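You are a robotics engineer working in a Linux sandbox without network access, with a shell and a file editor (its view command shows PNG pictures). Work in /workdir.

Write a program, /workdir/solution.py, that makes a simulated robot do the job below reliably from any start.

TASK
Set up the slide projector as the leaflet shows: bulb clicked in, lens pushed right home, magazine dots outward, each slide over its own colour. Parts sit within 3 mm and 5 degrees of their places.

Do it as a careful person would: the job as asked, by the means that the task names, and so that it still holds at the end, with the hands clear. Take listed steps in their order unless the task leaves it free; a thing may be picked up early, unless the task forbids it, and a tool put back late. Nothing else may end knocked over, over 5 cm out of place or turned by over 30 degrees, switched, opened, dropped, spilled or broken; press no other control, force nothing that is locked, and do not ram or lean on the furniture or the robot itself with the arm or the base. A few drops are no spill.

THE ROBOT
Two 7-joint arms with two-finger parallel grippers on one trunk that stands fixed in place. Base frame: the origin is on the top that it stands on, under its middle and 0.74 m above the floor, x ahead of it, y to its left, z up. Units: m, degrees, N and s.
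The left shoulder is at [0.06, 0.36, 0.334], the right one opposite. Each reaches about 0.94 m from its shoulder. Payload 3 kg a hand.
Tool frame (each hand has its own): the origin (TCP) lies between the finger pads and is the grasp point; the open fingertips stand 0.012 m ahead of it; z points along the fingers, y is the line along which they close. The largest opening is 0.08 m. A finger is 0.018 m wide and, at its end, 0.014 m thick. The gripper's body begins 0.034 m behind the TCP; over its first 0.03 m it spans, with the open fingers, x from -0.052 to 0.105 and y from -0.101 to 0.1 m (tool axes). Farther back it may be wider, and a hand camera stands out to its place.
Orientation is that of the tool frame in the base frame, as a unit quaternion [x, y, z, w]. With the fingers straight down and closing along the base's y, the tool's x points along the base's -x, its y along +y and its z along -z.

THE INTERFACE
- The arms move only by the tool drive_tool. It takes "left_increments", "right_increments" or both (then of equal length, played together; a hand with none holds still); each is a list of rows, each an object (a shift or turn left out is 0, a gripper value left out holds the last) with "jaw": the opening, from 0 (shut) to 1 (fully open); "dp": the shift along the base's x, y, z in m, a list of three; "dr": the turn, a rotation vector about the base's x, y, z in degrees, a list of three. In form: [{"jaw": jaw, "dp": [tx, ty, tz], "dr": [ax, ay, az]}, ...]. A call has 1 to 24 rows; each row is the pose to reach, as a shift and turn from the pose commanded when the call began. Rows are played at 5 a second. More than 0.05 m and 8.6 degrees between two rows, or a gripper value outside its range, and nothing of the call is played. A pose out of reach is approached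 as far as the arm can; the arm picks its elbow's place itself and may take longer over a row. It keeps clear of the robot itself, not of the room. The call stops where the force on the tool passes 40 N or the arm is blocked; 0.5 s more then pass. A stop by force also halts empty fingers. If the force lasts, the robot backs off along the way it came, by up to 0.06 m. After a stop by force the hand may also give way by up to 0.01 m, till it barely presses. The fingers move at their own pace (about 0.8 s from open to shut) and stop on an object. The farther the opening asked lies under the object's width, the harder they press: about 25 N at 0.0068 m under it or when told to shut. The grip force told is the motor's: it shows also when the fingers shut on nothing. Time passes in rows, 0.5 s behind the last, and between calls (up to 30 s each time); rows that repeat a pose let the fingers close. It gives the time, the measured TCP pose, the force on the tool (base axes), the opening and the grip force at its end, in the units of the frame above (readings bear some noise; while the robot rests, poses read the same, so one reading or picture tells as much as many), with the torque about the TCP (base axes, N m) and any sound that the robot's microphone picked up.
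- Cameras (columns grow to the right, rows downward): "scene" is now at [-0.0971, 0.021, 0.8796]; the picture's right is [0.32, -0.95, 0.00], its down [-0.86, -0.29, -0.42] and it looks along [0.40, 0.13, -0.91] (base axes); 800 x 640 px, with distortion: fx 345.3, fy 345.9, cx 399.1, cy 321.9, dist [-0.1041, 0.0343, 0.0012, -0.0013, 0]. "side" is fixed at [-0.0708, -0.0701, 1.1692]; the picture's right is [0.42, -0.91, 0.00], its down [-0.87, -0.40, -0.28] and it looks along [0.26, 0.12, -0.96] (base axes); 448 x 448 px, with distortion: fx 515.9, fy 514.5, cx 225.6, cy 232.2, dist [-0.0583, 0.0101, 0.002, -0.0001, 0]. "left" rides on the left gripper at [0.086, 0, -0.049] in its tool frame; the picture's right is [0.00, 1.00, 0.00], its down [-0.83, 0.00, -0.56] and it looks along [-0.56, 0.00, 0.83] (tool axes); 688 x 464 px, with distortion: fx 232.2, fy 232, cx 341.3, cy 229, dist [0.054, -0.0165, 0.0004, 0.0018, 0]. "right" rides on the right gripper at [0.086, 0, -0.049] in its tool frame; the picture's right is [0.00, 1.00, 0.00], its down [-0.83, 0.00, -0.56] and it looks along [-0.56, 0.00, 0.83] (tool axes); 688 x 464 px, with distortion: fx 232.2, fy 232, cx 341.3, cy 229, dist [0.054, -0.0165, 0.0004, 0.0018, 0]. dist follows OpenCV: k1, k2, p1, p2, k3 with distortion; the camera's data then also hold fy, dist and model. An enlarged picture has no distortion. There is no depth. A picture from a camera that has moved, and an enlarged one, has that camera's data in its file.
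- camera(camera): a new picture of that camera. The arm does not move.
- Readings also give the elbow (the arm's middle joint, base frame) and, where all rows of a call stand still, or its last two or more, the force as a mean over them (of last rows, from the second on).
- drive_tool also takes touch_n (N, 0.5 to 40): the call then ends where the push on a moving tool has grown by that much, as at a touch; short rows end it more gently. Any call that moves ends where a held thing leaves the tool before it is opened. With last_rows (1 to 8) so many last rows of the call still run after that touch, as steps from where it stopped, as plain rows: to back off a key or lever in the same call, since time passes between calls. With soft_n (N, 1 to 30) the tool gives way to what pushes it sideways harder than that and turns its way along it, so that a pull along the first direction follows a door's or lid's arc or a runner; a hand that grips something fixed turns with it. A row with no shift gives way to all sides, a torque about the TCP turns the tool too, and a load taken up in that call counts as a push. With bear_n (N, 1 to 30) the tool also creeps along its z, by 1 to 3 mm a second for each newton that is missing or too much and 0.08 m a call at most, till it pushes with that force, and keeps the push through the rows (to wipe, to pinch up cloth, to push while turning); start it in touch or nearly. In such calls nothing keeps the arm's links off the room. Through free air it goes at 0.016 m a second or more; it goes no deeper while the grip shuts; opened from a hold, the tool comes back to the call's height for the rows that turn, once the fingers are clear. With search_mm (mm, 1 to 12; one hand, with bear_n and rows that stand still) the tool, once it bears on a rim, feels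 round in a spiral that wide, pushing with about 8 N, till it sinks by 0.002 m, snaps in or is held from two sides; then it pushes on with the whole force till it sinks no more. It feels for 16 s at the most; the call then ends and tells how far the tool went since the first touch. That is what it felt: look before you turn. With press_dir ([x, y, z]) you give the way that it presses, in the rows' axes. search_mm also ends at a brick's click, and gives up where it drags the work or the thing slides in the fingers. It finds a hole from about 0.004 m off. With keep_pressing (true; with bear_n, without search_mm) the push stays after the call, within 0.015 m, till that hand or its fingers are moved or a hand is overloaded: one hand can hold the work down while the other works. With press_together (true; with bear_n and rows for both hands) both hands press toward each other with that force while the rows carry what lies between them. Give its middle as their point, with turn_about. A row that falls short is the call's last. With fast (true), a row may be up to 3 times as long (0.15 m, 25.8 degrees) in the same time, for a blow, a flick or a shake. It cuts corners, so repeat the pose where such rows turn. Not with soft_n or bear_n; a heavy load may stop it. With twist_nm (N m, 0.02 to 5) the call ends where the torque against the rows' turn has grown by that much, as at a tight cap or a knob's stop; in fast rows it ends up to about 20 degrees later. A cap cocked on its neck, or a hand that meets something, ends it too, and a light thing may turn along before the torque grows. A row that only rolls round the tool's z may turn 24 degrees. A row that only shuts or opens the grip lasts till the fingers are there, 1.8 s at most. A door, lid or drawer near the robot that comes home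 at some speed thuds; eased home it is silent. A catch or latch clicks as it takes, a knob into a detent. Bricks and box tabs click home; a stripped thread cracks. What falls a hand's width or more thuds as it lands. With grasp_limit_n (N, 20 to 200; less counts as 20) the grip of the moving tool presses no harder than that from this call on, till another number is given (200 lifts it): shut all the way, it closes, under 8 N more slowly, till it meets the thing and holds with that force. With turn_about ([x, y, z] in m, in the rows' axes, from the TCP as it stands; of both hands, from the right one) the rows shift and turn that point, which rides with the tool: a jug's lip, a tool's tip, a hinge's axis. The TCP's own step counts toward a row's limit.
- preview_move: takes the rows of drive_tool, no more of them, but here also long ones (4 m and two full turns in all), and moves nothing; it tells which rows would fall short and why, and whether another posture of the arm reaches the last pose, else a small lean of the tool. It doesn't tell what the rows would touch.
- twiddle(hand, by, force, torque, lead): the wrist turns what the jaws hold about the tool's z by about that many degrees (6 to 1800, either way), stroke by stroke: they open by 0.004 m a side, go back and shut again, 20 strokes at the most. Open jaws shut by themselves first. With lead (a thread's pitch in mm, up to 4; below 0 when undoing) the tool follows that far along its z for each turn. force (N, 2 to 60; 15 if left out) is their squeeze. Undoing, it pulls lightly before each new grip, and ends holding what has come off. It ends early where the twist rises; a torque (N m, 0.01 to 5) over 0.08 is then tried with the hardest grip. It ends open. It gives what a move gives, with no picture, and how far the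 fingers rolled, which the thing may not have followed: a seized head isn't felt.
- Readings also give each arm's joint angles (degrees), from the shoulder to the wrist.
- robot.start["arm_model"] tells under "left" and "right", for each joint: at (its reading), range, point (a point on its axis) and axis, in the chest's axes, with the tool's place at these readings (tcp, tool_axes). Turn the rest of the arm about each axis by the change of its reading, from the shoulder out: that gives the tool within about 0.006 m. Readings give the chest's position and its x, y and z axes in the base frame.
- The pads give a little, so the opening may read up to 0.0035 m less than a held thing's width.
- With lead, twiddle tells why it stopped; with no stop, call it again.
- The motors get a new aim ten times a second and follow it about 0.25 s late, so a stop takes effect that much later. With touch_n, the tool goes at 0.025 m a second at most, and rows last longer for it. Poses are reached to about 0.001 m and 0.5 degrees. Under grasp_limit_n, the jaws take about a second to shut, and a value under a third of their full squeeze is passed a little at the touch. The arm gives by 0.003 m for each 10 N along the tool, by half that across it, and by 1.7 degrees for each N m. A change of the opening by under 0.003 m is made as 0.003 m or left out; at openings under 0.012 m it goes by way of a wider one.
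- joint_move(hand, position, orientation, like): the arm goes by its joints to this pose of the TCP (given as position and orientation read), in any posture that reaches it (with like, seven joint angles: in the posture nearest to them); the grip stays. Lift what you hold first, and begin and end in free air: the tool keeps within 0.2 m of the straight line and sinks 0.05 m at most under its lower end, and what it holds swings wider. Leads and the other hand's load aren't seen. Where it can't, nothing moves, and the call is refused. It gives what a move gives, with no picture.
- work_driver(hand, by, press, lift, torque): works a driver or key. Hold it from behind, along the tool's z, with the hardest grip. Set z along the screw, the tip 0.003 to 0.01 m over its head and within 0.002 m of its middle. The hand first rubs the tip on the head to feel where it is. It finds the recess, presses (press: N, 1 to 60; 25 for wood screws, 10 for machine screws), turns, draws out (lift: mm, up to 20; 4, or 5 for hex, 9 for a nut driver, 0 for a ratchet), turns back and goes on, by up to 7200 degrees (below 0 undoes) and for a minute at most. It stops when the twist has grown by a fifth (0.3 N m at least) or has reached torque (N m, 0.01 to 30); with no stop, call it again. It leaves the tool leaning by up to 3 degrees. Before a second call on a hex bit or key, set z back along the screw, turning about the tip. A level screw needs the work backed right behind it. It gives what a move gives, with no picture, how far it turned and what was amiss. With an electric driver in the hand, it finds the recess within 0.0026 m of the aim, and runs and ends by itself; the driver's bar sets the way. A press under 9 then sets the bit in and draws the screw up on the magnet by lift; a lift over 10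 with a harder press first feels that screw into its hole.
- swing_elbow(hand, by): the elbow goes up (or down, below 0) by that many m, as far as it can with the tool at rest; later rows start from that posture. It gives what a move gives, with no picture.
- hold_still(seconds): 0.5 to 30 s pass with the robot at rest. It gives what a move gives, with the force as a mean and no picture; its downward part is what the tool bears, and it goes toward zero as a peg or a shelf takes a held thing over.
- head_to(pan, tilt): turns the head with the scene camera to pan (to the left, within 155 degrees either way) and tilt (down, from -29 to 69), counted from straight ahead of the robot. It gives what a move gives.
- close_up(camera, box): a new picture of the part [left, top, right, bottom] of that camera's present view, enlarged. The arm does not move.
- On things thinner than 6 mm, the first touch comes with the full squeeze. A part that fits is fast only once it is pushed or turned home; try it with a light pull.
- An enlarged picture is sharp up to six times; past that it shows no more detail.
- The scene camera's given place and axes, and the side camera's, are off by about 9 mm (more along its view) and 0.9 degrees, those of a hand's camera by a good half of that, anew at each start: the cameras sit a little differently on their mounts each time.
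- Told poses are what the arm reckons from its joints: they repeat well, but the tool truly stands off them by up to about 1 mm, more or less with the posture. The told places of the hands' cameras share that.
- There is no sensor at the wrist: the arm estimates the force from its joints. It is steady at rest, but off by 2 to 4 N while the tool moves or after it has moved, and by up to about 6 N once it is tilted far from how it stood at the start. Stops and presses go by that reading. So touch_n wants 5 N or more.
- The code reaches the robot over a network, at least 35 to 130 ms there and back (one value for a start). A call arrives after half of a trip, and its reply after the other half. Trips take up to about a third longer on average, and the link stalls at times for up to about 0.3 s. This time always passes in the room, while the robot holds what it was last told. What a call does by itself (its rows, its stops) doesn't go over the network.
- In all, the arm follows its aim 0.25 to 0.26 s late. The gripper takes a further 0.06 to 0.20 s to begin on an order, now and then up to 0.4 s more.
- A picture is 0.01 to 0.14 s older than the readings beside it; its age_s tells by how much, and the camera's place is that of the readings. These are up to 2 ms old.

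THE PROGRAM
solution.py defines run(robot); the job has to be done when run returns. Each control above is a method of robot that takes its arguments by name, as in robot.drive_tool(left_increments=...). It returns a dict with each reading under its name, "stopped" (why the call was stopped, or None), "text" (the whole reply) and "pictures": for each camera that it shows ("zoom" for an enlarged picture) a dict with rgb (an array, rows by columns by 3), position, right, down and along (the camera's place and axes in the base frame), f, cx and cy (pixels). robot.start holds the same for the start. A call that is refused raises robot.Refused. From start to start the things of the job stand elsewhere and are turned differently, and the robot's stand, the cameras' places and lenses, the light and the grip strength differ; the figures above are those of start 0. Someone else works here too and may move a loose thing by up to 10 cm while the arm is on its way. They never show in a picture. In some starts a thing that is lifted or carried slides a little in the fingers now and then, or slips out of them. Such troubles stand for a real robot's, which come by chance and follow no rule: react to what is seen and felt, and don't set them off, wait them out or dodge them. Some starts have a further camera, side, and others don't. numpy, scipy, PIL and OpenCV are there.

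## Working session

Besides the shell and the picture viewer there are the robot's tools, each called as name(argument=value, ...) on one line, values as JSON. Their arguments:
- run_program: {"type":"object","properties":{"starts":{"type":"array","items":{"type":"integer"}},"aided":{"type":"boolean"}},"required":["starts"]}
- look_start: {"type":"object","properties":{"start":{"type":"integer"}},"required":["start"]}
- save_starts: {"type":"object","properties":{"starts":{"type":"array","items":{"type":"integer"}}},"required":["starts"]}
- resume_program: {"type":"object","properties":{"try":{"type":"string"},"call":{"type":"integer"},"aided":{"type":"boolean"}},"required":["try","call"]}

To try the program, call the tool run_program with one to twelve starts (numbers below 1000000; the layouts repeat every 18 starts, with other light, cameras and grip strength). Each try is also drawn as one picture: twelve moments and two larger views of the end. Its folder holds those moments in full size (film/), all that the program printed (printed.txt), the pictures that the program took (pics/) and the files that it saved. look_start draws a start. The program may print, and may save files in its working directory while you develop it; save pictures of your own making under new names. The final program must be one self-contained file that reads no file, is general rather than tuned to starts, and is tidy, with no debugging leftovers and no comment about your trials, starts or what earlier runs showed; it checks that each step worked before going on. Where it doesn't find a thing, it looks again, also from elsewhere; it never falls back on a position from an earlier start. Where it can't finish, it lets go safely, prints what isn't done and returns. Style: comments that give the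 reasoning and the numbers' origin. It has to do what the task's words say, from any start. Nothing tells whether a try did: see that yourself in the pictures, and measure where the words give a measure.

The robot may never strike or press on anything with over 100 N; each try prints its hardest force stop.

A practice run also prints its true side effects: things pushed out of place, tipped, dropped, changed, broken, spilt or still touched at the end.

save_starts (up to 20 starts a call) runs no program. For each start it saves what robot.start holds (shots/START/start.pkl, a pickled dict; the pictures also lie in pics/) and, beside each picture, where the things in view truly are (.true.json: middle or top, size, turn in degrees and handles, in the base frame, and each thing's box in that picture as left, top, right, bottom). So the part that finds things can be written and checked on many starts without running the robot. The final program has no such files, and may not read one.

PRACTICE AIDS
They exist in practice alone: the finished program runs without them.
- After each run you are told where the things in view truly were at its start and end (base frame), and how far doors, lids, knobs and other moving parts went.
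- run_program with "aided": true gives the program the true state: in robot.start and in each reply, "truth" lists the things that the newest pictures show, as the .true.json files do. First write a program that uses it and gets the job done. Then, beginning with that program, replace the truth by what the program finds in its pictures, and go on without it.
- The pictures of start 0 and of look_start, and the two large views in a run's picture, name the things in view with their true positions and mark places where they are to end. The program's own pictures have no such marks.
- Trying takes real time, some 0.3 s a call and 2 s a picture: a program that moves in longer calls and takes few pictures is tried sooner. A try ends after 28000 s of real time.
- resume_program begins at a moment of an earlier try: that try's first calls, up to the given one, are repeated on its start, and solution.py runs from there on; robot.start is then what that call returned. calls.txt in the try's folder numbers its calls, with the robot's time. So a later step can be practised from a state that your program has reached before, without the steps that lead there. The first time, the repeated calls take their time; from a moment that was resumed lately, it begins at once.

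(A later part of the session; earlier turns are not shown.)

```bash
cd /workdir && cat src/scout.py
```

```text
# ---------------------------------------------------------------- getting about, and keeping track of the things
Sighting = namedtuple("Sighting", "T found share")  # a fitted pose, the share of its edges found, the share in view
CELL = 0.02
GRID = np.stack(np.meshgrid(np.arange(-0.1, 0.9, CELL), np.arange(-0.8, 0.81, CELL), 0.0, indexing="ij"), -1)[:, :, 0]
SIDES = np.array([Z] + [apply(turn("z", heading) @ turn("y", tilt), Z) for tilt in (25, 45, 62) for heading in range(0, 360, 36)])
COLUMNS = [part for foot in FOOT.values() for part in placed(pose(foot), [box(-60, 60, -60, 60, 0, 400)])]
# How far off a pose found by colours may be, and how far to seek edges: big things are placed less well by
# them, the lens may lie on its cradle or half off it, and what has fallen may lean on anything.
ROUGH = {"leaflet": ([0.015, 0.015, 0.001, 0.1, 0.1, 3], 0.03), "projector": ([0.006, 0.006, 0.001, 0.2, 0.2, 3], 0.014),
         "lens": ([0.006, 0.006, 0.004, 5, 5, 6], 0.01), "level": ([0.004, 0.004, 0.001, 0.5, 0.5, 6], 0.006),
         "fallen": ([0.005, 0.005, 0.01, 10, 10, 8], 0.01)}
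DECKS = (0.05, 0.078, 0.128)  # what falls on the projector may land on its base, the magazine or the cover


def moved_solids(T, solids):
    return [np.column_stack([n, planes[:, 3] - n @ T[:3, 3]]) for planes in solids for n in [planes[:, :3] @ T[:3, :3].T]]


def facing(shot, T):
    """From -1 to 1, how squarely a picture shows the front of a plate at T."""
    return unit(shot.eye - T[:3, 3]) @ T[:3, 0]


def shows(part, sighting, rough=False):
    """Whether a fit is a true one. Chance does more with few edges; far off, fewer of the true ones are found."""
    least = max(part.least - 0.1, 0.33) if rough else part.least
    return sighting.share > 0.15 and sighting.found > least + 0.15 * (1 - sighting.share)


class Scout(Planner):
    def __init__(self, rig):
        super().__init__(rig)
        self.area = self.table = None  # two corners of the table, and which points of the grid lie on it
        self.doubt = np.ones(GRID.shape[:2])  # how likely each point is to hide something
        self.misses = 0  # the looks in a row that were in vain

    def travel(self, hand, goal):
        rig = self.rig
        way = self.space(hand, (), rig.angles(OTHER[hand])).route(rig.angles(hand), goal, self.hull(hand))
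        if way is None:
            raise Setback(f"the {hand} arm finds no way")
        for corner in way:
            rig.swing(hand, corner)

    def park(self, hand):
        if np.abs(self.rig.angles(hand) - PARK).max() > 15:
            self.travel(hand, PARK)

    def park_both(self):
        """One arm may have to make way for the other."""
        try:
            self.park("left")
        except Setback:
            self.park("right")
            self.park("left")
        self.park("right")

    def visit(self, hand, visit, opening=None):
        """Go to where a visit begins. It counts as a failure until it has been seen through."""
        rig = self.rig
        self.failures.append((hand, visit.poses[-1]))
        if opening and opening < rig.width(hand):
            rig.jaws(hand, opening)
        self.travel(hand, visit.angles)
        if opening and opening > rig.width(hand) + 0.002:
            rig.jaws(hand, opening)
        if len(visit.poses) > 1 and not rig.can_reach(hand, visit.poses[1:]):
            raise Hitch(f"the {hand} arm would come too near the robot")

    def screens(self, here, part=None, within=0.3):
        """The solids of the other things about this point, which may hide a part there."""
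        solids = [solid for other in self.known() if other is not part for T in [self.where(other)]
                  if np.linalg.norm(T[:3, 3] - here) < within for solid in moved_solids(T, other.shape.solids)]
        return solids + box_solids([self.racks[part]] if part in self.racks and part.level and part.holder is None else [])

    def measure(self, shot, part, spread, reach, axes=None, blur=0.00025, seeds=range(6)):
        """Fit a part to a picture. The search goes by chance and may end on the wrong edges, so the best try counts."""
        T = part.levelled(part.T) if part.level and part.holder is None else self.where(part)
        screens = self.screens(T[:3, 3], part)
        return max((Sighting(*fit(part.shape, T, [shot], spread, reach, screens, axes, blur, seed)) for seed in seeds),
                   key=lambda sighting: sighting.found)

    def climb(self, shot, part, starts, spread, reach, blur, worth, rounds, axes=None):
        """The fit of most worth from several starts; the better ones are tried again and again from near by."""
        rng, before = np.random.default_rng(0), part.T

        def fitted(T):
            self.note(part, T, part.holder)
            sighting = self.measure(shot, part, spread, reach, axes, blur, rng.integers(1000, size=1))
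            return worth(sighting), sighting

        def jolted(T):
            about = pose(T[:3, 3]) if axes is None else axes
            return about @ twist(rng.normal(size=6) * np.append(spread[:3], np.radians(spread[3:]))) @ inv(about) @ T

        chains = [fitted(T) for T in starts]
        for _ in range(rounds):
            chains.sort(key=lambda chain: -chain[0])
            chains = [max(chain, fitted(jolted(chain[1].T)), key=lambda chain: chain[0])
                      for chain in chains[:len(chains) // 2 + 2] if chain[0] >= 0.25 * chains[0][0]]
        part.T = before
        return max(chains, key=lambda chain: chain[0], default=(0.0, Sighting(None, 0.0, 0.0)))

    def picture(self, camera, part, margin=0.0):
        self.rig.rest()
        return self.rig.shot(camera, corners([(T, half + margin) for T, half in placed(self.where(part), part.boxes)]))

    def view(self, points, normal, distance, part=None):
        """Bring an empty hand to where its camera has a free view of these points, which face along the normal.

        The other arm makes way, unless it holds the part that is looked at.
        """
        target = points.mean(0)
        holder = part.holder if part and part.holder in OTHER else None
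        screens = self.screens(target, part, 0.5) + box_solids(COLUMNS + (placed(self.rig.tool(holder), HAND_BOXES) if holder else []))
        slant = np.abs(SIDES @ self.where(part)[:3, 0]) if isinstance(part, Plate) else 1  # edge-on, a plate shows too little
        cameras = []
        for side in SIDES[(SIDES @ normal > 0.25) & (slant > 0.35)]:
            eye, right = target + distance * side, unit(np.cross(side, [0.01, 1, 0]))
            # After looks that were in vain, other sides get their chance.
            cost = 15 * hidden(points, eye, screens).mean() + 3 * (1 - side @ normal) + CHANCE.uniform(0, min(self.misses / 2, 2))
            camera = pose(eye, np.column_stack([right, np.cross(right, side), -side]))
            cameras += [(cost, camera @ turn("z", roll)) for roll in range(0, 360, 45)]
        cameras = sorted(cameras, key=lambda entry: entry[0])[:140]
        hull = [(T, half + 0.015) for T, half in hand_boxes(0.08)]
        best = NOWHERE
        for hand in OTHER:
            if not self.load(hand):
                ways = [(cost, [camera @ inv(self.rig.mount[hand])], hand) for cost, camera in cameras]
                space = self.space(hand, (), self.rig.angles(holder) if holder else PARK)
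                best = min(best, self.best_visit(space, ways, hull, best.cost), key=lambda visit: visit.cost)
        if best.poses is None:
            raise Setback("no hand gets a view")
        if not holder:
            self.park(OTHER[best.choice])
        self.visit(best.choice, best, 0.08)
        self.failures.pop()
        return best.choice

    def refine(self, hand, part):
        """Measure a thing with this hand's camera. Gives whether it is about where it was thought to be."""
        spread = ([0.001, 0.001, 0.001, 1.5, 1.5, 1.5] if part.holder and part.fast else
                  [0.006, 0.006, 0.0007, 0.3, 0.3, 4] if part.level else
                  [0.002, 0.002, 0.002, 2, 2, 2] if part.sure else [0.005, 0.005, 0.006, 5, 5, 5])
        shot = self.picture(hand, part, 0.012)
        sighting = self.measure(shot, part, spread, 0.012)
        if sighting.share and sighting.found < part.least + 0.15:
            # So wide a search may end on the wrong one of two edges that lie close together.
            closer = self.climb(shot, part, [sighting.T] * 4, np.divide(spread, 3), 0.004, 0.00025, lambda sighting: sighting.found, 4)[1]
            sighting = closer if closer.found > sighting.found + 0.1 else sighting
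        for index in range(1, len(part.stances)) if part.holder is None and not part.level else ():
            # A picture tells depth and tilt least well. What seems to lie nearly flat on the table does so.
            flat = part.levelled(sighting.T, index)
            if np.all(np.less(apart(flat, sighting.T), (0.006, 6))):
                held = self.climb(shot, part, [flat] * 3, [0.003, 0.003, 0.0001, 0.1, 0.1, 2], 0.005, 0.00025, lambda sighting: sighting.found, 2)[1]
                sighting = held if held.found > sighting.found - 0.1 else sighting
        good = shows(part, sighting) and not (isinstance(part, Plate) and self.mistaken(shot, part, sighting.T))
        if good:
            self.note(part, sighting.T, part.holder)
            part.sure = True
        self.misses = 0 if good else self.misses + 1
        return good

    def mistaken(self, shot, plate, T):
        """Whether the plate that shows at T is clearly another one; their edges are alike."""
        colours = Colours(shot)
        match = {other: colours.match(other.shape, T[None])[0] for other in self.steps
                 if isinstance(other, Plate) and other.home is plate.home}
        return max(match.values()) > max(2 * match[plate], 0.2)

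    def find(self, hand, part):
        """Measure a thing that this hand looks at. If it isn't there, look round: it may have been moved."""
        # A fallen plate may be turned any way, which its colours tell better than its edges.
        fallen = isinstance(part, Plate) and part.holder is None and not (part.level or part.sure)
        if not fallen and self.refine(hand, part):
            return
        before = self.where(part)
        place = before[:3, 3]
        for reach in (0.035, 0.13) if fallen else (0.13,):
            part.last, part.holder, part.T, part.sure = before, None, None, False
            colours = Colours(self.rig.shot(hand, place + SIGNS * [reach + 0.02, reach + 0.02, 0.03]))
            if self.recognise(part, colours, (place[:2] - reach, place[:2] + reach)):
                if part.name.endswith("slide") and not part.level:
                    self.find_top(colours.shot, part)
                if self.refine(hand, part):
                    return
        part.decoys.append(place)
        raise Setback(f"the {part.name} isn't where it was")

    def inspect(self, part):
        """Measure a thing with a hand that is free: from above, and a plate toward its face."""
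        T = self.where(part)
        points = corners(placed(T, part.boxes))
        face = T[:3, 0] * (1 if T[2, 0] > 0 else -1) * isinstance(part, Plate)
        hand = self.view(points[points[:, 2] >= np.median(points[:, 2])] + 0.002 * Z, unit(Z + face),
                         0.17 + np.ptp(points, axis=0).max() / 2, part)
        self.find(hand, part)

    def find_top(self, shot, slide):
        """A slide's picture is wider than high, with a sun in its upper half. A fallen slide is to stand like the others."""
        y, z = np.meshgrid(*[np.arange(-21.75, 22, 0.5)] * 2)
        T = self.where(slide)
        points = apply(T, np.dstack([np.full_like(y, 1.5 * np.sign(facing(shot, T))), y, z]) / 1000)
        if abs(facing(shot, T)) < 0.2 or shot.sees(points.reshape(-1, 3), self.screens(T[:3, 3], slide)).mean() < 0.85:
            return
        face = shot.sample(shot.channels, shot.project(points))
        unlike = np.linalg.norm(face - np.median(face[np.maximum(abs(y), abs(z)) > 19], 0), axis=-1)
        # Of the four strips at this distance from the middle, those above and below the picture show the mount's colour.
        strips = [unlike[(abs(way * a - np.mean(WINDOW)) < 1.5) & (abs(b) < 9)].mean() for a, b in ((y, z), (z, y)) for way in (1, -1)]
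        if np.argmin(strips) < 2:
            slide.T, y, z = slide.T @ turn("x", 90), z, -y
        window = (abs(y) < WINDOW[0] - 1) & (abs(z) < WINDOW[1] - 1)
        # The sun, 4 mm across, is the one spot that is brighter and warmer than all that lies round it.
        light = ndimage.gaussian_filter(face @ [1, 0.5, 0], 1)
        ring = abs(np.hypot(*np.mgrid[-7:8, -7:8]) - 6.5) < 0.5
        spot = light - ndimage.maximum_filter(np.where(window, light, light.min()), footprint=ring)
        if z[window][np.argmax(spot[window])] < 0:
            slide.T = slide.T @ turn("x", 180)

    def guesses(self, part, colours, area, fallen):
        """Poses to begin fitting from: where the colours suit, and for a plate the slots beside its mates."""
        places = [(stance, area) for stance in (part.stances + part.leans if fallen else part.stances[:1])]
        projector = self.kit["projector"]
        if fallen and projector.T is not None:
            deck = corners(placed(projector.T, projector.boxes))[:, :2]
            places += [(shift(z=level) @ stance, (np.maximum(deck.min(0), area[0]), np.minimum(deck.max(0), area[1])))
                       for stance, _ in places for level in DECKS]
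        found = [guess for stance, within in places for guess in colours.candidates(part.shape, stance, within)]
        for mate in self.mates(part) if not fallen else ():
            beside = np.array([mate @ mm(k * part.pitch) for k in (-1, 1)])
            found += zip(colours.match(part.shape, beside), beside)
        found = [T for match, T in sorted(found, key=lambda guess: -guess[0]) if match > 0.2
                 and sum(np.linalg.norm(T[:3, 3] - place) < 0.015 for place in part.decoys) < 2][:16 if fallen else 6]
        if fallen and isinstance(part, Plate):
            found += [part.last @ turn("x", swing) for swing in (0, 20, -20, 45)]
        if fallen and part.name.endswith("slide"):
            found += [T @ turn("x", 90) for T in found]  # the colours don't tell which way its window lies
        if fallen and part.home in self.known():
            found += [self.where(part.home) @ part.seat @ jam for jam in part.jams]
        return found

    def mates(self, part):
        """Slides, and glasses, stand face to face in their racks: the poses of those that share this one's rack."""
        return [other.T for other in self.known() if isinstance(part, Plate) and isinstance(other, Plate)
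                and other.holder is None and other.level and other.home is part.home]

    def recognise(self, part, colours, area):
        """Whether a missing thing shows in a picture; it gets the pose in which it shows best."""
        mates, (boxes, halves) = self.mates(part), stacked(part.boxes)
        plates = [other for other in self.known() if isinstance(other, Plate)]
        table = [box(-1000, 1000, -1000, 1000, -100, 0)]
        ground, thin = stacked(table + self.boxes()), stacked(table + [placed(self.where(other), other.boxes)[0] for other in plates])

        def worth(sighting):
            match = colours.match(part.shape, sighting.T[None])[0]
            return (match > 0.2) * (match * sighting.found) ** 2 * min(sighting.share, 0.75)

        def in_row(sighting):
            return any((np.abs(apply(inv(T), sighting.T[:3, 3])) < [0.16, 0.012, 0.01]).all() for T in mates)

        def worth_standing(sighting):
            return worth(sighting) * (3 if in_row(sighting) else 1)

        def worth_whole(sighting):
            """A plate also has to account for all of its colour thereabouts."""
            outline = corners(placed(sighting.T, part.boxes))
            return worth(sighting) * (colours.explained(part.shape.key[0], outline) ** 2 if isinstance(part, Plate) else 1)

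        def worth_fallen(sighting):
            """It has to rest on something, and can't lie in the table or right through a plate."""
            there = (sighting.T @ boxes)[None]
            if isinstance(part, Plate) and abs(facing(colours.shot, sighting.T)) < 0.15:
                return 0.0  # any two lines would pass for a plate that is seen edge-on
            return worth_whole(sighting) * (box_gap(there, halves, *ground)[0] < 0.008 and box_gap(there, halves, *thin)[0] > -0.005)

        self.blot_out(colours, self.known())
        part.level = part.name != "lens"
        value, best = self.climb(colours.shot, part, self.guesses(part, colours, area, False),
                                 *ROUGH.get(part.name, ROUGH["level"]), 0.0006, worth_standing, 5)
        # Standing in line with its mates makes up for faint edges, such as those of the condenser, which mirrors the wood.
        level, good = part.level, value > 0 and best.share > (0.6 if part.home else 0.15) and shows(
            part, best._replace(found=best.found + 0.06 * in_row(best)), rough=True)
        if part.home and part.last is not None:
            # It may have fallen, and then on top of another thing too. So many poses need a closer fit.
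            self.blot_out(colours, plates + [other for other in self.known() if other.name == "leaflet"])
            part.level = False
            more, other = self.climb(colours.shot, part, self.guesses(part, colours, area, True), *ROUGH["fallen"], 0.0005, worth_fallen, 12)
            if more > (1.3 * worth_whole(best) if good else 0) and shows(part, other) and other.share > 0.4:
                level, good, best = False, True, other
        if good:
            self.settle(part, best.T, level)
        return good

    def blot_out(self, colours, parts):
        colours.uncover()
        for part in parts:
            colours.cover(placed(self.where(part), part.boxes), 0.008 if part.name == "leaflet" else 0.002)

    def search(self, shot):
        """Look in a picture for the things that are missing."""
        colours = Colours(shot)
        if self.table is None:
            self.area = colours.table()
            self.table = ((GRID[..., :2] > self.area[0]) & (GRID[..., :2] < self.area[1])).all(-1)
            self.walls = room_boxes(*self.area)
        for part in self.kit.values():
            if part.T is None:
                self.recognise(part, colours, self.area)
        # Where bare wood shows from near enough, nothing is likely to lie.
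        self.blot_out(colours, self.known())
        points = GRID.reshape(-1, 3)
        clear = shot.sees(points) & (np.linalg.norm(points - shot.eye, axis=1) < shot.f / 600)
        plain = shot.sample(cv2.blur(np.float32(colours.plain()), (21, 21)), shot.project(GRID)) * clear.reshape(self.table.shape)
        self.doubt *= np.where(plain > 0.7, 0.1, 1)
        return plain > 0.99

    def settle(self, part, T, level):
        """Note where a thing was found. Of the poses that look alike, keep that nearest to how it stood before."""
        part.level = level and part.grip is None  # what has been dropped may only seem to stand as usual
        if isinstance(part, Plate) and part.level:
            self.racks[part] = placed(shift(z=-T[2, 3]) @ T, [box(-23, 23, -30, 30, 0, 20)])[0]
        before = turn("z", -90) if part.last is None else part.last
        part.T = min((T @ same for same in part.alike), key=lambda T: apart(T, before)[1])

    def lose(self, part):
        part.last, part.holder, part.T, part.sure = self.where(part), None, None, False

    def confirm(self, shot, part):
        """See from the head whether a thing is still there. What a hand has measured is truer, so that is kept."""
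        spread, reach = ROUGH["leaflet" if part.name == "leaflet" else "level"]
        sighting = self.measure(shot, part, spread, reach, blur=0.0006, seeds=range(3))
        distance, angle = apart(sighting.T, self.where(part))
        if sighting.share < (0.15 if part.name == "projector" else 0.55) or (
                shows(part, sighting, rough=True) and distance < reach + 0.002 and angle < 8):
            return
        if part.holder is None:
            self.lose(part)
        else:
            part.sure = False

    def survey(self):
        """See where all the things are: from the head, and then with the hands where it can't see."""
        self.park_both()
        shot = self.rig.overview()
        for part in self.kit.values():
            if part in self.known() and part.holder not in OTHER:
                self.confirm(shot, part)
        self.doubt[:] = 1
        self.unseen = []
        plain = self.search(shot)
        roomy = ndimage.distance_transform_edt(plain & self.table) * CELL >= 0.06
        self.bare = GRID[roomy & ndimage.binary_erosion(self.table, iterations=5)][:, :2]
        for count in range(12):
            # The lamp block is only in the way, and may stay unfound.
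            missing = [part for part in self.kit.values() if part.T is None and (count < 2 or part.name != "lamp block")]
            if not missing:
                return
            self.look_out(missing[0])
        for part in missing:
            part.decoys = []
        if any(part.T is None for part in missing):
            raise Setback(f"the {missing[0].name} isn't to be seen")

    def look_out(self, part):
        """Take a hand's camera to where this thing most likely is.

        That is where no bare wood was seen, and near where it was, near its mates, or else near the projector.
        """
        def near(T, width):
            return np.exp(-(np.linalg.norm(GRID[..., :2] - T[:2, 3], axis=-1) / width) ** 2)

        frames, halves = stacked(self.boxes() + FRAME_BOXES + COLUMNS)
        taken = ball_box_gap((GRID + [0, 0, 0.014]).reshape(-1, 1, 3), np.zeros(1), frames[None], halves) < 0.005
        projector = self.kit["projector"].T
        likely = 0.02 * near(shift(0.25) if projector is None else projector, 0.4) + sum(near(T, 0.06) for T in self.mates(part))
        if part.last is not None:
            likely = likely / 3 + near(part.last, 0.13)
        weight = self.doubt * self.table * likely * np.where(taken.reshape(likely.shape), 0.3 * (part.last is not None), 1)
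        centre = GRID[np.unravel_index(np.argmax(ndimage.gaussian_filter(weight, 2.5)), weight.shape)]
        about = np.linalg.norm(GRID - centre, axis=-1) < 0.11
        points = GRID[about & (weight >= 0.3 * weight[about].max())] + [0, 0, 0.03]
        self.doubt[about] *= 0.3
        # Keep above whatever hasn't been found.
        tallest = max(corners(other.boxes)[:, 2].max() + 0.03 for other in self.kit.values() if other.T is None)
        self.unseen = [box(0, 900, -800, 800, 0, tallest * 1000)]
        try:
            hand = self.view(points, Z, 0.2 + tallest)
            shot = self.rig.shot(hand, points.mean(0) + SIGNS * [0.13, 0.13, 0])
        except Setback:
            return
        finally:
            self.unseen = []
        self.search(shot)
        self.misses = self.misses + 1 if part.T is None else 0
```

```bash
cd /workdir && cat src/kit.py src/rig.py
```

```text
# ---------------------------------------------------------------- how each part is held and where it goes
Grip = namedtuple("Grip", "T width cost")  # the tool in the part's frame, and the part's width there
PAD = 0.003  # the pads' middle lies this far ahead of the TCP, and 9 mm behind the fingertips
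HAND_EYE = np.array([0.086, 0, -0.049])  # where a hand's camera rides
HALF_TURN = turn("z", 180)
ROUND_ABOUT = [turn("z", angle) for angle in range(0, 360, 12)]
COLOURS = ("red", "white", "blue", "yellow", "green")  # as the leaflet has them, from the projector's back
STEEP = (0, 10, -10, 20, -20, 29, -29, 40, -40, 52, -52)  # the camera meets the table at 30, the rear block at 53


def mm(x=0.0, y=0.0, z=0.0):
    return shift(x / 1000, y / 1000, z / 1000)


def grips(at, closing, approach, width, leans=(0,), cost=0.0, pad=(0, 0)):
    """Grips on this point of a part, either way round, leaning about the closing line.

    The point lies in the pads' middle, or else so many mm off it along the tool's x and z.
    """
    return [Grip(pose(np.array(at) / 1000, np.column_stack([np.cross(y, approach), y, approach]))
                 @ turn("y", lean) @ mm(-pad[0], 0, -pad[1]) @ shift(z=-PAD), width / 1000, cost + (lean / 40) ** 2)
            for y in (closing, -closing) for lean in leans]


class Part:
    """A thing on the table, with the stances in which it may rest there, the usual one first.

    `least` is the share of its edges that a picture must show: true fits find more, and false ones less.
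    `rolls` lists the turns that leave a round part as it was, `alike` those that the edges don't tell. `grips` serve to put a part in, `spare` ones only
    to get it out of a tight place. `seat` is its place in the frame of its `home`, and `entry` gives the offsets
    (mm) by which it gets there, from far to near. `landings` are the poses, relative to the seat, in which it
    may be let go, each with a cost, and `play` is how far (m) the fingers open for that. It may be let go if it
    stops short by no more than `slack` (m).
    """

    def __init__(self, name, shape, boxes, least=0.5, stances=(SAME,), grips=(), spare=(), rolls=(SAME,),
                 alike=(SAME,), home=None, seat=None, entry=(), landings=None, play=0.008, slack=0.003):
        self.name, self.shape, self.boxes, self.least = name, shape, boxes, least
        self.stances, self.rolls, self.alike = list(stances), rolls, alike
        self.leans = []  # further stances, for a fallen part
        self.jams = [SAME]  # poses, relative to the seat, in which it may stick
        self.grips, self.spare = ([grip._replace(cost=grip.cost + 2.5 * self.blindness(grip.T)) for grip in some if self.clears(grip)]
                                  for some in (grips, spare))
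        self.home, self.seat, self.entry, self.play, self.slack = home, seat, entry, play, slack
        self.landings = landings or [(0.0, roll) for roll in rolls]
        self.holder = None  # the hand that holds it, or its home once it is put in
        self.T = None  # its pose, relative to the holder if it has one
        self.grip = None  # by which a hand holds it
        self.level = True  # whether it is known to stand in its usual stance
        self.sure = False  # whether a hand's camera has measured it where it stands
        self.fast = False  # whether it was pushed home
        self.alarms = 0  # how often it has seemed to slip in the present grip
        self.last = None  # where it was last known to be
        self.decoys = []  # places where it seemed to be, but wasn't

    def seats_with(self, grip):
        return any(grip is other for other in self.grips)

    def rests_with(self, grip):
        """Whether this grip can leave it on the table in its usual stance. If not, it goes from hand to hand."""
        return len(self.rolls) > 1 or grip.T[2, 2] < -0.5

    def edge_on(self):
        return False

    def levelled(self, T, index=0):
        """The pose nearest to T in which it rests in one of its stances."""
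        stance = max((self.stances[index] @ same for same in (*self.alike, *self.rolls)), key=lambda S: S[2, :3] @ T[2, :3])
        return shift(*T[:2, 3]) @ turn("z", yaw_of(T @ inv(stance))) @ stance

    def blindness(self, hold):
        """From 0 to 1, how nearly the hand's camera sees only a round part's thick end, which doesn't tell how it leans."""
        off_axis = np.degrees(np.arccos(unit(apply(hold, HAND_EYE))[2]))
        return max(1 - off_axis / 22, 0) * (len(self.rolls) > 1)

    def clears(self, grip):
        boxes, halves = stacked(HAND_BOXES)
        return box_gap((grip.T @ boxes)[None], halves, *stacked(self.boxes))[0] > 0.003


class Plate(Part):
    """A slide or glass. It goes in the way round that it stands in its rack, unless that is hard."""

    def __init__(self, name, colour, size, rounding, glass, by_faces, by_edges, **seating):
        thickness, side, self.pitch = size  # the pitch is that of the slots in its rack
        top, leans = side / 2 - 6, (0, 15, -15, 30, -30)  # the fingers' shanks then stay above its neighbours
        holds = grips((0, 0, top), X, -Z, thickness, leans, by_faces) + grips((0, 0, top - 4), Y, -Z, side, leans, by_edges)
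        holds += grips((0, 0, -top), X, Z, thickness, (0,), by_faces + 2)
        spare = []
        for way in (1, -1):
            for slant in np.radians((-12, 0, 12, 24, 36, 48, 60, 72)):
                holds += grips((0, way * top, top), X, -np.cos(slant) * Z - np.sin(slant) * way * Y, thickness, (0,), by_faces + 2)
            # If it lies flat, the fingertips take its edges just clear of the table.
            for closing, off, lean in itertools.product((Y, Z), (0, 14, -14), (0, 20, -20)):
                spare += grips(way * (1 - thickness / 2) * X + off * np.cross(X, closing), closing, -way * X, side, (lean,),
                               6 + abs(off) / 7 + abs(lean) / 5, (-9 * np.sign(lean), 9))
        # In its rack it stands 4 mm above the table.
        stances = [mm(z=side / 2 + 4), mm(z=thickness / 2) @ turn("y", 90)]
        super().__init__(name, plate_shape(colour, thickness, side, rounding, glass),
                         [box(-thickness / 2, thickness / 2, -side / 2, side / 2, -side / 2, side / 2)], 0.5, stances, holds, spare,
                         alike=[flip @ turn("x", angle) for flip in (SAME, HALF_TURN) for angle in range(0, 360, 90 if glass else 180)],
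                         landings=[(0.0, SAME), (6.0, HALF_TURN)], play=0.005, slack=0.004, **seating)
        self.leans = [mm(z=side / 2 * np.cos(np.radians(lean)) + 4) @ turn("y", lean) for lean in (30, 60)]
        self.leans += [mm(z=side / 2 + 11) @ turn("x", swing) for swing in (20, 45)]  # dropped back askew into its rack
        self.jams += [mm(z=10) @ turn("x", swing) for swing in (20, -20, 45, -45, 70, -70)]

    def seats_with(self, grip):
        return True

    def rests_with(self, grip):
        return False

    def edge_on(self):
        """Whether a hand holds it by its faces."""
        return self.holder in OTHER and abs(self.T[1, 0]) > 0.9


def make_kit():
    """All the things by name, the easiest to tell first, and the parts in the leaflet's order."""
    projector = Part("projector", projector_shape(), PROJECTOR_BOXES, 0.33)
    bulb = Part("bulb", bulb_shape(), [box(-14, 14, -14, 14, -17.6, 28.5), box(-8, 8, -8, 8, -28.5, -17.6)], 0.42,
                stances=[mm(z=14) @ turn("y", -90), mm(z=36.6)], rolls=ROUND_ABOUT,
                grips=grips((0, 0, 14), Y, -Z, 28) + grips((2, 0, 5), Y, -X, 28, (0, 12, -12, 25, -25, 45, -45), 1)
                + grips((4, 0, 12), Y, -X, 28, (52, -52), 2),
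                spare=[grip for z, width, cost in ((16, 28, 3), (-5, 28, 3), (-17, 25, 5))
                       for grip in grips((3, 0, z), Y, -X, width, STEEP, cost)]
                + [grip for x in (0, 5, -5) for grip in grips(O, Z, -X, 57, (0,), 3, (x, 5))],
                home=projector, seat=mm(SOCKET_X, AXIS_Y, 87.3), entry=[(0, 0, 45), (0, 0, 16)])
    condenser, heat_filter = (
        Plate(name, colour, (thickness, 52, 44), 0.8, 20, 2, 0, home=projector, seat=mm(x, AXIS_Y, AXIS_Z), entry=[(0, 0, 68), (0, 0, 31)])
        for name, colour, thickness, x in (("condenser", "grey", 10, CONDENSER_X), ("heat filter", "jade", 5, FILTER_X)))
    cover = Part("cover", cover_shape(), [box(-62, 62, -40, 40, 0, 78), box(-25, 25, -7, 7, 78, 96)],
                 stances=[SAME, mm(z=40) @ turn("x", 90), mm(z=62) @ turn("y", 90)],
                 grips=grips((0, 0, 89), Y, -Z, 14) + grips((0, 0, 92), Y, -Z, 14, (15, -15, 30, -30), 0.5)
                 + grips((0, 0, 89), X, -Z, 50, (0,), 1.5), spare=grips((0, 0, 92), X, -Z, 50, (15, -15, 30, -30), 3),
                 home=projector, seat=mm(-55, AXIS_Y, 50), entry=[(0, 0, 90), (0, 0, 74)], landings=[(0.0, SAME), (0.0, HALF_TURN)])
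    lens = Part("lens", lens_shape(), [box(-18, 18, -18, 18, -36, 4), box(-23, 23, -23, 23, 4, 36)], 0.46,
                stances=[mm(z=23) @ turn("y", -90)], rolls=ROUND_ABOUT,
                grips=grips((2, 0, 21), Y, -X, 46, (0, 15, -15, 30, -30, 45, -45)),
                spare=grips((2, 0, -15), Y, -X, 36, STEEP, 3) + grips((2, 0, 0), Z, -X, 72, (0,), 4),
                home=projector, seat=mm(74, AXIS_Y, AXIS_Z) @ turn("y", 90), entry=[(48, 0, 45), (48, 0, 0), (44, 0, 0)])
    lens.leans = [mm(z=36), mm(z=36) @ turn("x", 180)]
    # The cover stands in the way of the hand's body, so the magazine lands on its outer edge, leaning outward.
    magazine = Part("magazine", magazine_shape(), [box(-59, 59, -29, 29, 0, 28)], 0.4,
                    stances=[SAME, mm(z=28) @ turn("x", 180), mm(z=29) @ turn("x", 90), mm(z=59) @ turn("y", 90)],
                    grips=grips((33, 0, 24), Y, -Z, 58, (0, 10, -10)) + grips((-25, 0, 22), Y, -Z, 58, (0, 25, -25), 3),
                    spare=[grip for x in (0, 30, -30) for grip in grips((x, 0, 20), Y, -Z, 58, (0, 20, -20, 40, -40), 3)]
                    + [grip._replace(T=turn("x", lean) @ mm(0, 24 * np.sin(np.radians(lean))) @ grip.T) for lean in (8, -8)
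                       for x in (33, -33) for grip in grips((x, 0, 24), Y, -Z, 58, (0,), 6)]
                    + [grip for x in (22, -22) for grip in grips((x, 0, 8), Y, Z, 58, (0, 20, -20), 6)
                       + grips((x, 19, 14), Z, -Y, 28, (0, 20, -20), 6) + grips((x, -19, 14), Z, Y, 28, (0, 20, -20), 6)],
                    alike=(SAME, HALF_TURN), home=projector, seat=mm(0, TRAY_Y, 50), entry=[(0, 0, 60), (0, 0, 15)], play=0.009,
                    landings=[(lean / 8, mm(0, -28.6) @ turn("x", lean) @ mm(0, 29)) for lean in (7, 9, 11)])
    red, white, blue, yellow, green = slides = [
        Plate(colour + " slide", colour, (3, 50, 36), 1, 0, 0, 6, home=magazine, seat=mm(PITCH * (k - 2), 0, 29), entry=[(0, 0, 70), (0, 0, 29)])
        for k, colour in enumerate(COLOURS)]
    slope = np.degrees(np.arctan2(265, 148.5))
    leaflet = Part("leaflet", leaflet_shape(), placed(mm(0, -96.5) @ turn("x", slope), [box(-210, 210, 0, 304, -25, 3)])
                   + [box(-210, 210, -40, 100, 0, 95), box(-210, 210, 10, 100, 0, 190), box(-210, 210, 45, 100, 0, 268)])
    block = Part("lamp block", block_shape(), [box(-30, 30, -30, 30, 0, 19)])
    things = [leaflet, projector, cover, magazine, lens, red, blue, yellow, green, heat_filter, white, condenser, bulb, block]
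    return {part.name: part for part in things}, [bulb, condenser, heat_filter, cover, lens, magazine, *slides]


# ---------------------------------------------------------------- the robot's controls
class Setback(Exception):
    """A step didn't work; the job looks at things anew and goes on from what it finds."""


class Hitch(Setback):
    """A setback that has left the things on the table as they were."""


class Rig:
    """Moves and pictures in terms of poses."""

    def __init__(self, robot):
        self.robot, self.read = robot, dict(robot.start)
        self.lens = robot.start["pictures"]
        self.mount = {hand: inv(self.tool(hand)) @ told_pose(self.lens[hand]) for hand in OTHER}
        self.head, self.mount["scene"] = told_pose(self.lens["scene"]), np.eye(4)
        self.rested, self.head_aligned = True, False
        self.sounds = []

    def do(self, control, **arguments):
        try:
            reply = getattr(self.robot, control)(**arguments)
        except self.robot.Refused as refusal:
            raise Setback(f"{control} was refused: {refusal}")
        self.read.update(reply)
        self.sounds += re.findall(r"\w+", str(reply.get("heard", "")))
        self.rested = control == "hold_still" or (control == "close_up" and self.rested)
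        return reply

    def tool(self, hand):
        rotation = Rotation.from_quat(self.read[hand + "_orientation"]).as_matrix()
        return pose(self.read[hand + "_position"], rotation)

    def angles(self, hand):
        return np.array(self.read[hand + "_joint angles"], float)

    def width(self, hand):
        return self.read[hand + "_width"]

    def rest(self):
        """Let the arms settle, so that readings and pictures belong together."""
        if not self.rested:
            self.do("hold_still", seconds=0.6)

    def jaws(self, hand, width):
        self.do("drive_tool", **{hand + "_increments": [{"jaw": float(np.clip(width / 0.08, 0, 1))}] * 2})

    @staticmethod
    def rows(start, poses):
        return [{"dp": (T[:3, 3] - start[:3, 3]).tolist(),
                 "dr": Rotation.from_matrix(T[:3, :3] @ start[:3, :3].T).as_rotvec(degrees=True).tolist()} for T in poses]

    def can_reach(self, hand, poses):
        """Whether the arm's own control would take the tool through these poses."""
        reply = self.robot.preview_move(**{hand + "_increments": self.rows(self.tool(hand), poses)})
        return not reply.get(hand + " hand would fall short")

    def glide(self, hand, goals, step=0.02, **options):
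        """Move the tool straight through these poses, `step` m a row. Gives why it didn't get there, or None."""
        way = [self.tool(hand)]
        for goal in goals:
            start = way[-1]
            distance, angle = apart(start, goal)
            n = max(1, int(np.ceil(max(distance / step, angle / 4))))
            way += [between(start, goal, (i + 1) / n) for i in range(n)]
        for first in range(0, len(way) - 1, 24):
            reply = self.do("drive_tool", **{hand + "_increments": self.rows(way[first], way[first + 1:first + 25])}, **options)
            trouble = reply["stopped"] or next((reply[key] for key in reply if "out of reach" in key), None)
            if trouble:
                return trouble
        return None

    def bend(self, hand, angles):
        T = tool_pose(hand, angles)
        return self.do("joint_move", hand=hand, position=T[:3, 3].tolist(), like=angles.tolist(),
                       orientation=Rotation.from_matrix(T[:3, :3]).as_quat().tolist())["stopped"]

    def swing(self, hand, goal):
        """Go to a posture by the joints, in steps short enough to leave the arm no other way."""
        start = self.angles(hand)
        n = max(1, int(np.ceil(np.abs(goal - start).max() / 60)))
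        for i in range(n):
            line = start + (goal - start) * np.linspace(i, i + 1, 13)[:, None] / n
            try:
                trouble = self.bend(hand, line[-1])
            except Setback:
                # Close to the robot itself, rows still go where a move by the joints is refused.
                trouble = self.glide(hand, link_frames(hand, line[1:])[:, 7])
            if trouble and ("force" in trouble or "blocked" in trouble):
                self.bend(hand, line[0])  # it mustn't stay leaning on what it met
            if trouble:
                raise Setback(f"the {hand} arm didn't get there: {trouble}")

    def zoom(self, camera, T, points):
        """An enlarged picture of these points by a camera that stands at T."""
        lens = self.lens[camera]
        local = apply(inv(T), points)
        local[:, 2] = np.maximum(local[:, 2], 0.3 * np.linalg.norm(local, axis=1))
        size = np.array(np.shape(lens["rgb"])[1::-1])
        pixels = np.clip(local[:, :2] / local[:, 2:] * lens["f"] + [lens["cx"], lens["cy"]], 0, size)
        # Past six times there is no more detail.
        half = size / 2 * np.clip((np.ptp(pixels, axis=0) / size).max() * 1.06, 1 / 6, 1)
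        middle = np.clip((pixels.min(0) + pixels.max(0)) / 2, half, size - half)
        limits = np.round([*(middle - half), *(middle + half)]).astype(int).tolist()
        return self.do("close_up", camera=camera, box=limits)["pictures"]["zoom"]

    def camera_pose(self, camera):
        """A hand camera's place follows from the tool's reading, which is truer than its told place."""
        return self.tool(camera) @ self.mount[camera] if camera in OTHER else self.head @ self.mount[camera]

    def framed(self, camera, picture):
        """The picture with its camera's place, and with the parts of the robot that may be in the way."""
        shot = Shot(picture, self.camera_pose(camera))
        for hand in OTHER:
            boxes = hand_boxes(self.width(hand))[len(HAND_BOXES) if hand == camera else 0:]
            shot.boxes += [(T, half + 0.001) for T, half in placed(self.tool(hand), boxes)]
            balls = np.column_stack([arm_balls(link_frames(hand, self.angles(hand)))[0], BALLS[:, 3]])
            shot.balls = np.vstack([shot.balls, balls[BALL_LINK < (4 if hand == camera else 7)]])
        shot.balls = np.vstack([shot.balls, FRAME_BALLS[FRAME_BALLS[:, 2] < 0.7]])
        return shot

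    def shot(self, camera, points):
        """An enlarged picture of these points."""
        self.rest()
        return self.framed(camera, self.zoom(camera, self.camera_pose(camera), points))

    def align(self, camera, shape, pictures, T, passes):
        """Find how a camera really sits, from where it shows a part of the robot whose pose is T.

        Each pass has a spread, a reach and a blur. The error is largest along the view, so the fit starts anew
        from farther and nearer until it finds over half of the edges; a false fit finds a third at most.
        """
        told = inv(T) @ self.camera_pose(camera)
        shots = [Shot(picture, told) for picture in pictures]
        rng = np.random.default_rng(0)
        for attempt in range(30):
            seems = told @ pose(rng.normal(size=3) * passes[0][0][:3] * (attempt > 0)) @ inv(told)
            for spread, reach, blur in passes:
                seems, found, _ = fit(shape, seems, shots, spread, reach, axes=seems @ told, blur=blur)
            if found > 0.55:
                self.mount[camera] = self.mount[camera] @ inv(told) @ inv(seems) @ told
                return True
        return False

    def calibrate(self, hand):
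        """Align a hand's camera by the open fingers. It is off by some 5 mm and half a degree."""
        self.rest()
        tool, w = self.tool(hand), self.width(hand) * 500
        pictures = [self.zoom(hand, self.camera_pose(hand), apply(tool, corners([box(-10, 10, side * (w - 6), side * (w + 30), -24, 18)])))
                    for side in (1, -1)]
        return self.align(hand, fingers_shape(w / 500), pictures, tool,
                          [([0.004, 0.004, 0.008, 0.4, 0.4, 0.4], 0.009, 0.00025), ([0.002] * 3 + [0.3] * 3, 0.0008, 0.0001)])

    def overview(self):
        """The table from the head, at about a pixel for a millimetre, pieced together from four enlarged pictures."""
        self.rest()
        f, size = 900, np.array([1600, 1000])
        whole = np.zeros((size[1], size[0], 3), np.uint8)
        for side in itertools.product((-1, 1), repeat=2):
            rays = np.array([[0, 0, 1], [*(size * side / 2 / f), 1]]) - np.append(side, 0) * [[0.02], [0]]
            picture = self.zoom("scene", np.eye(4), rays)
            k = f / picture["f"]
            warp = np.array([[k, 0, size[0] / 2 - k * picture["cx"]], [0, k, size[1] / 2 - k * picture["cy"]]])
            cv2.warpAffine(np.asarray(picture["rgb"]), warp, tuple(size), whole, borderMode=cv2.BORDER_TRANSPARENT)
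        self.head = told_pose(picture)
        picture = {"rgb": whole, "f": f, "cx": size[0] / 2, "cy": size[1] / 2}
        if not self.head_aligned:
            # The head's camera is off by some 9 mm and 0.9 degrees; the arms' feet put that right.
            self.head_aligned = self.align("scene", feet_shape(), [picture], np.eye(4), [
                ([0.008, 0.008, 0.009] + [0.55] * 3, 0.025, 0.0007), ([0.003] * 3 + [0.3] * 3, 0.006, 0.0007)])
        return self.framed("scene", picture)
```

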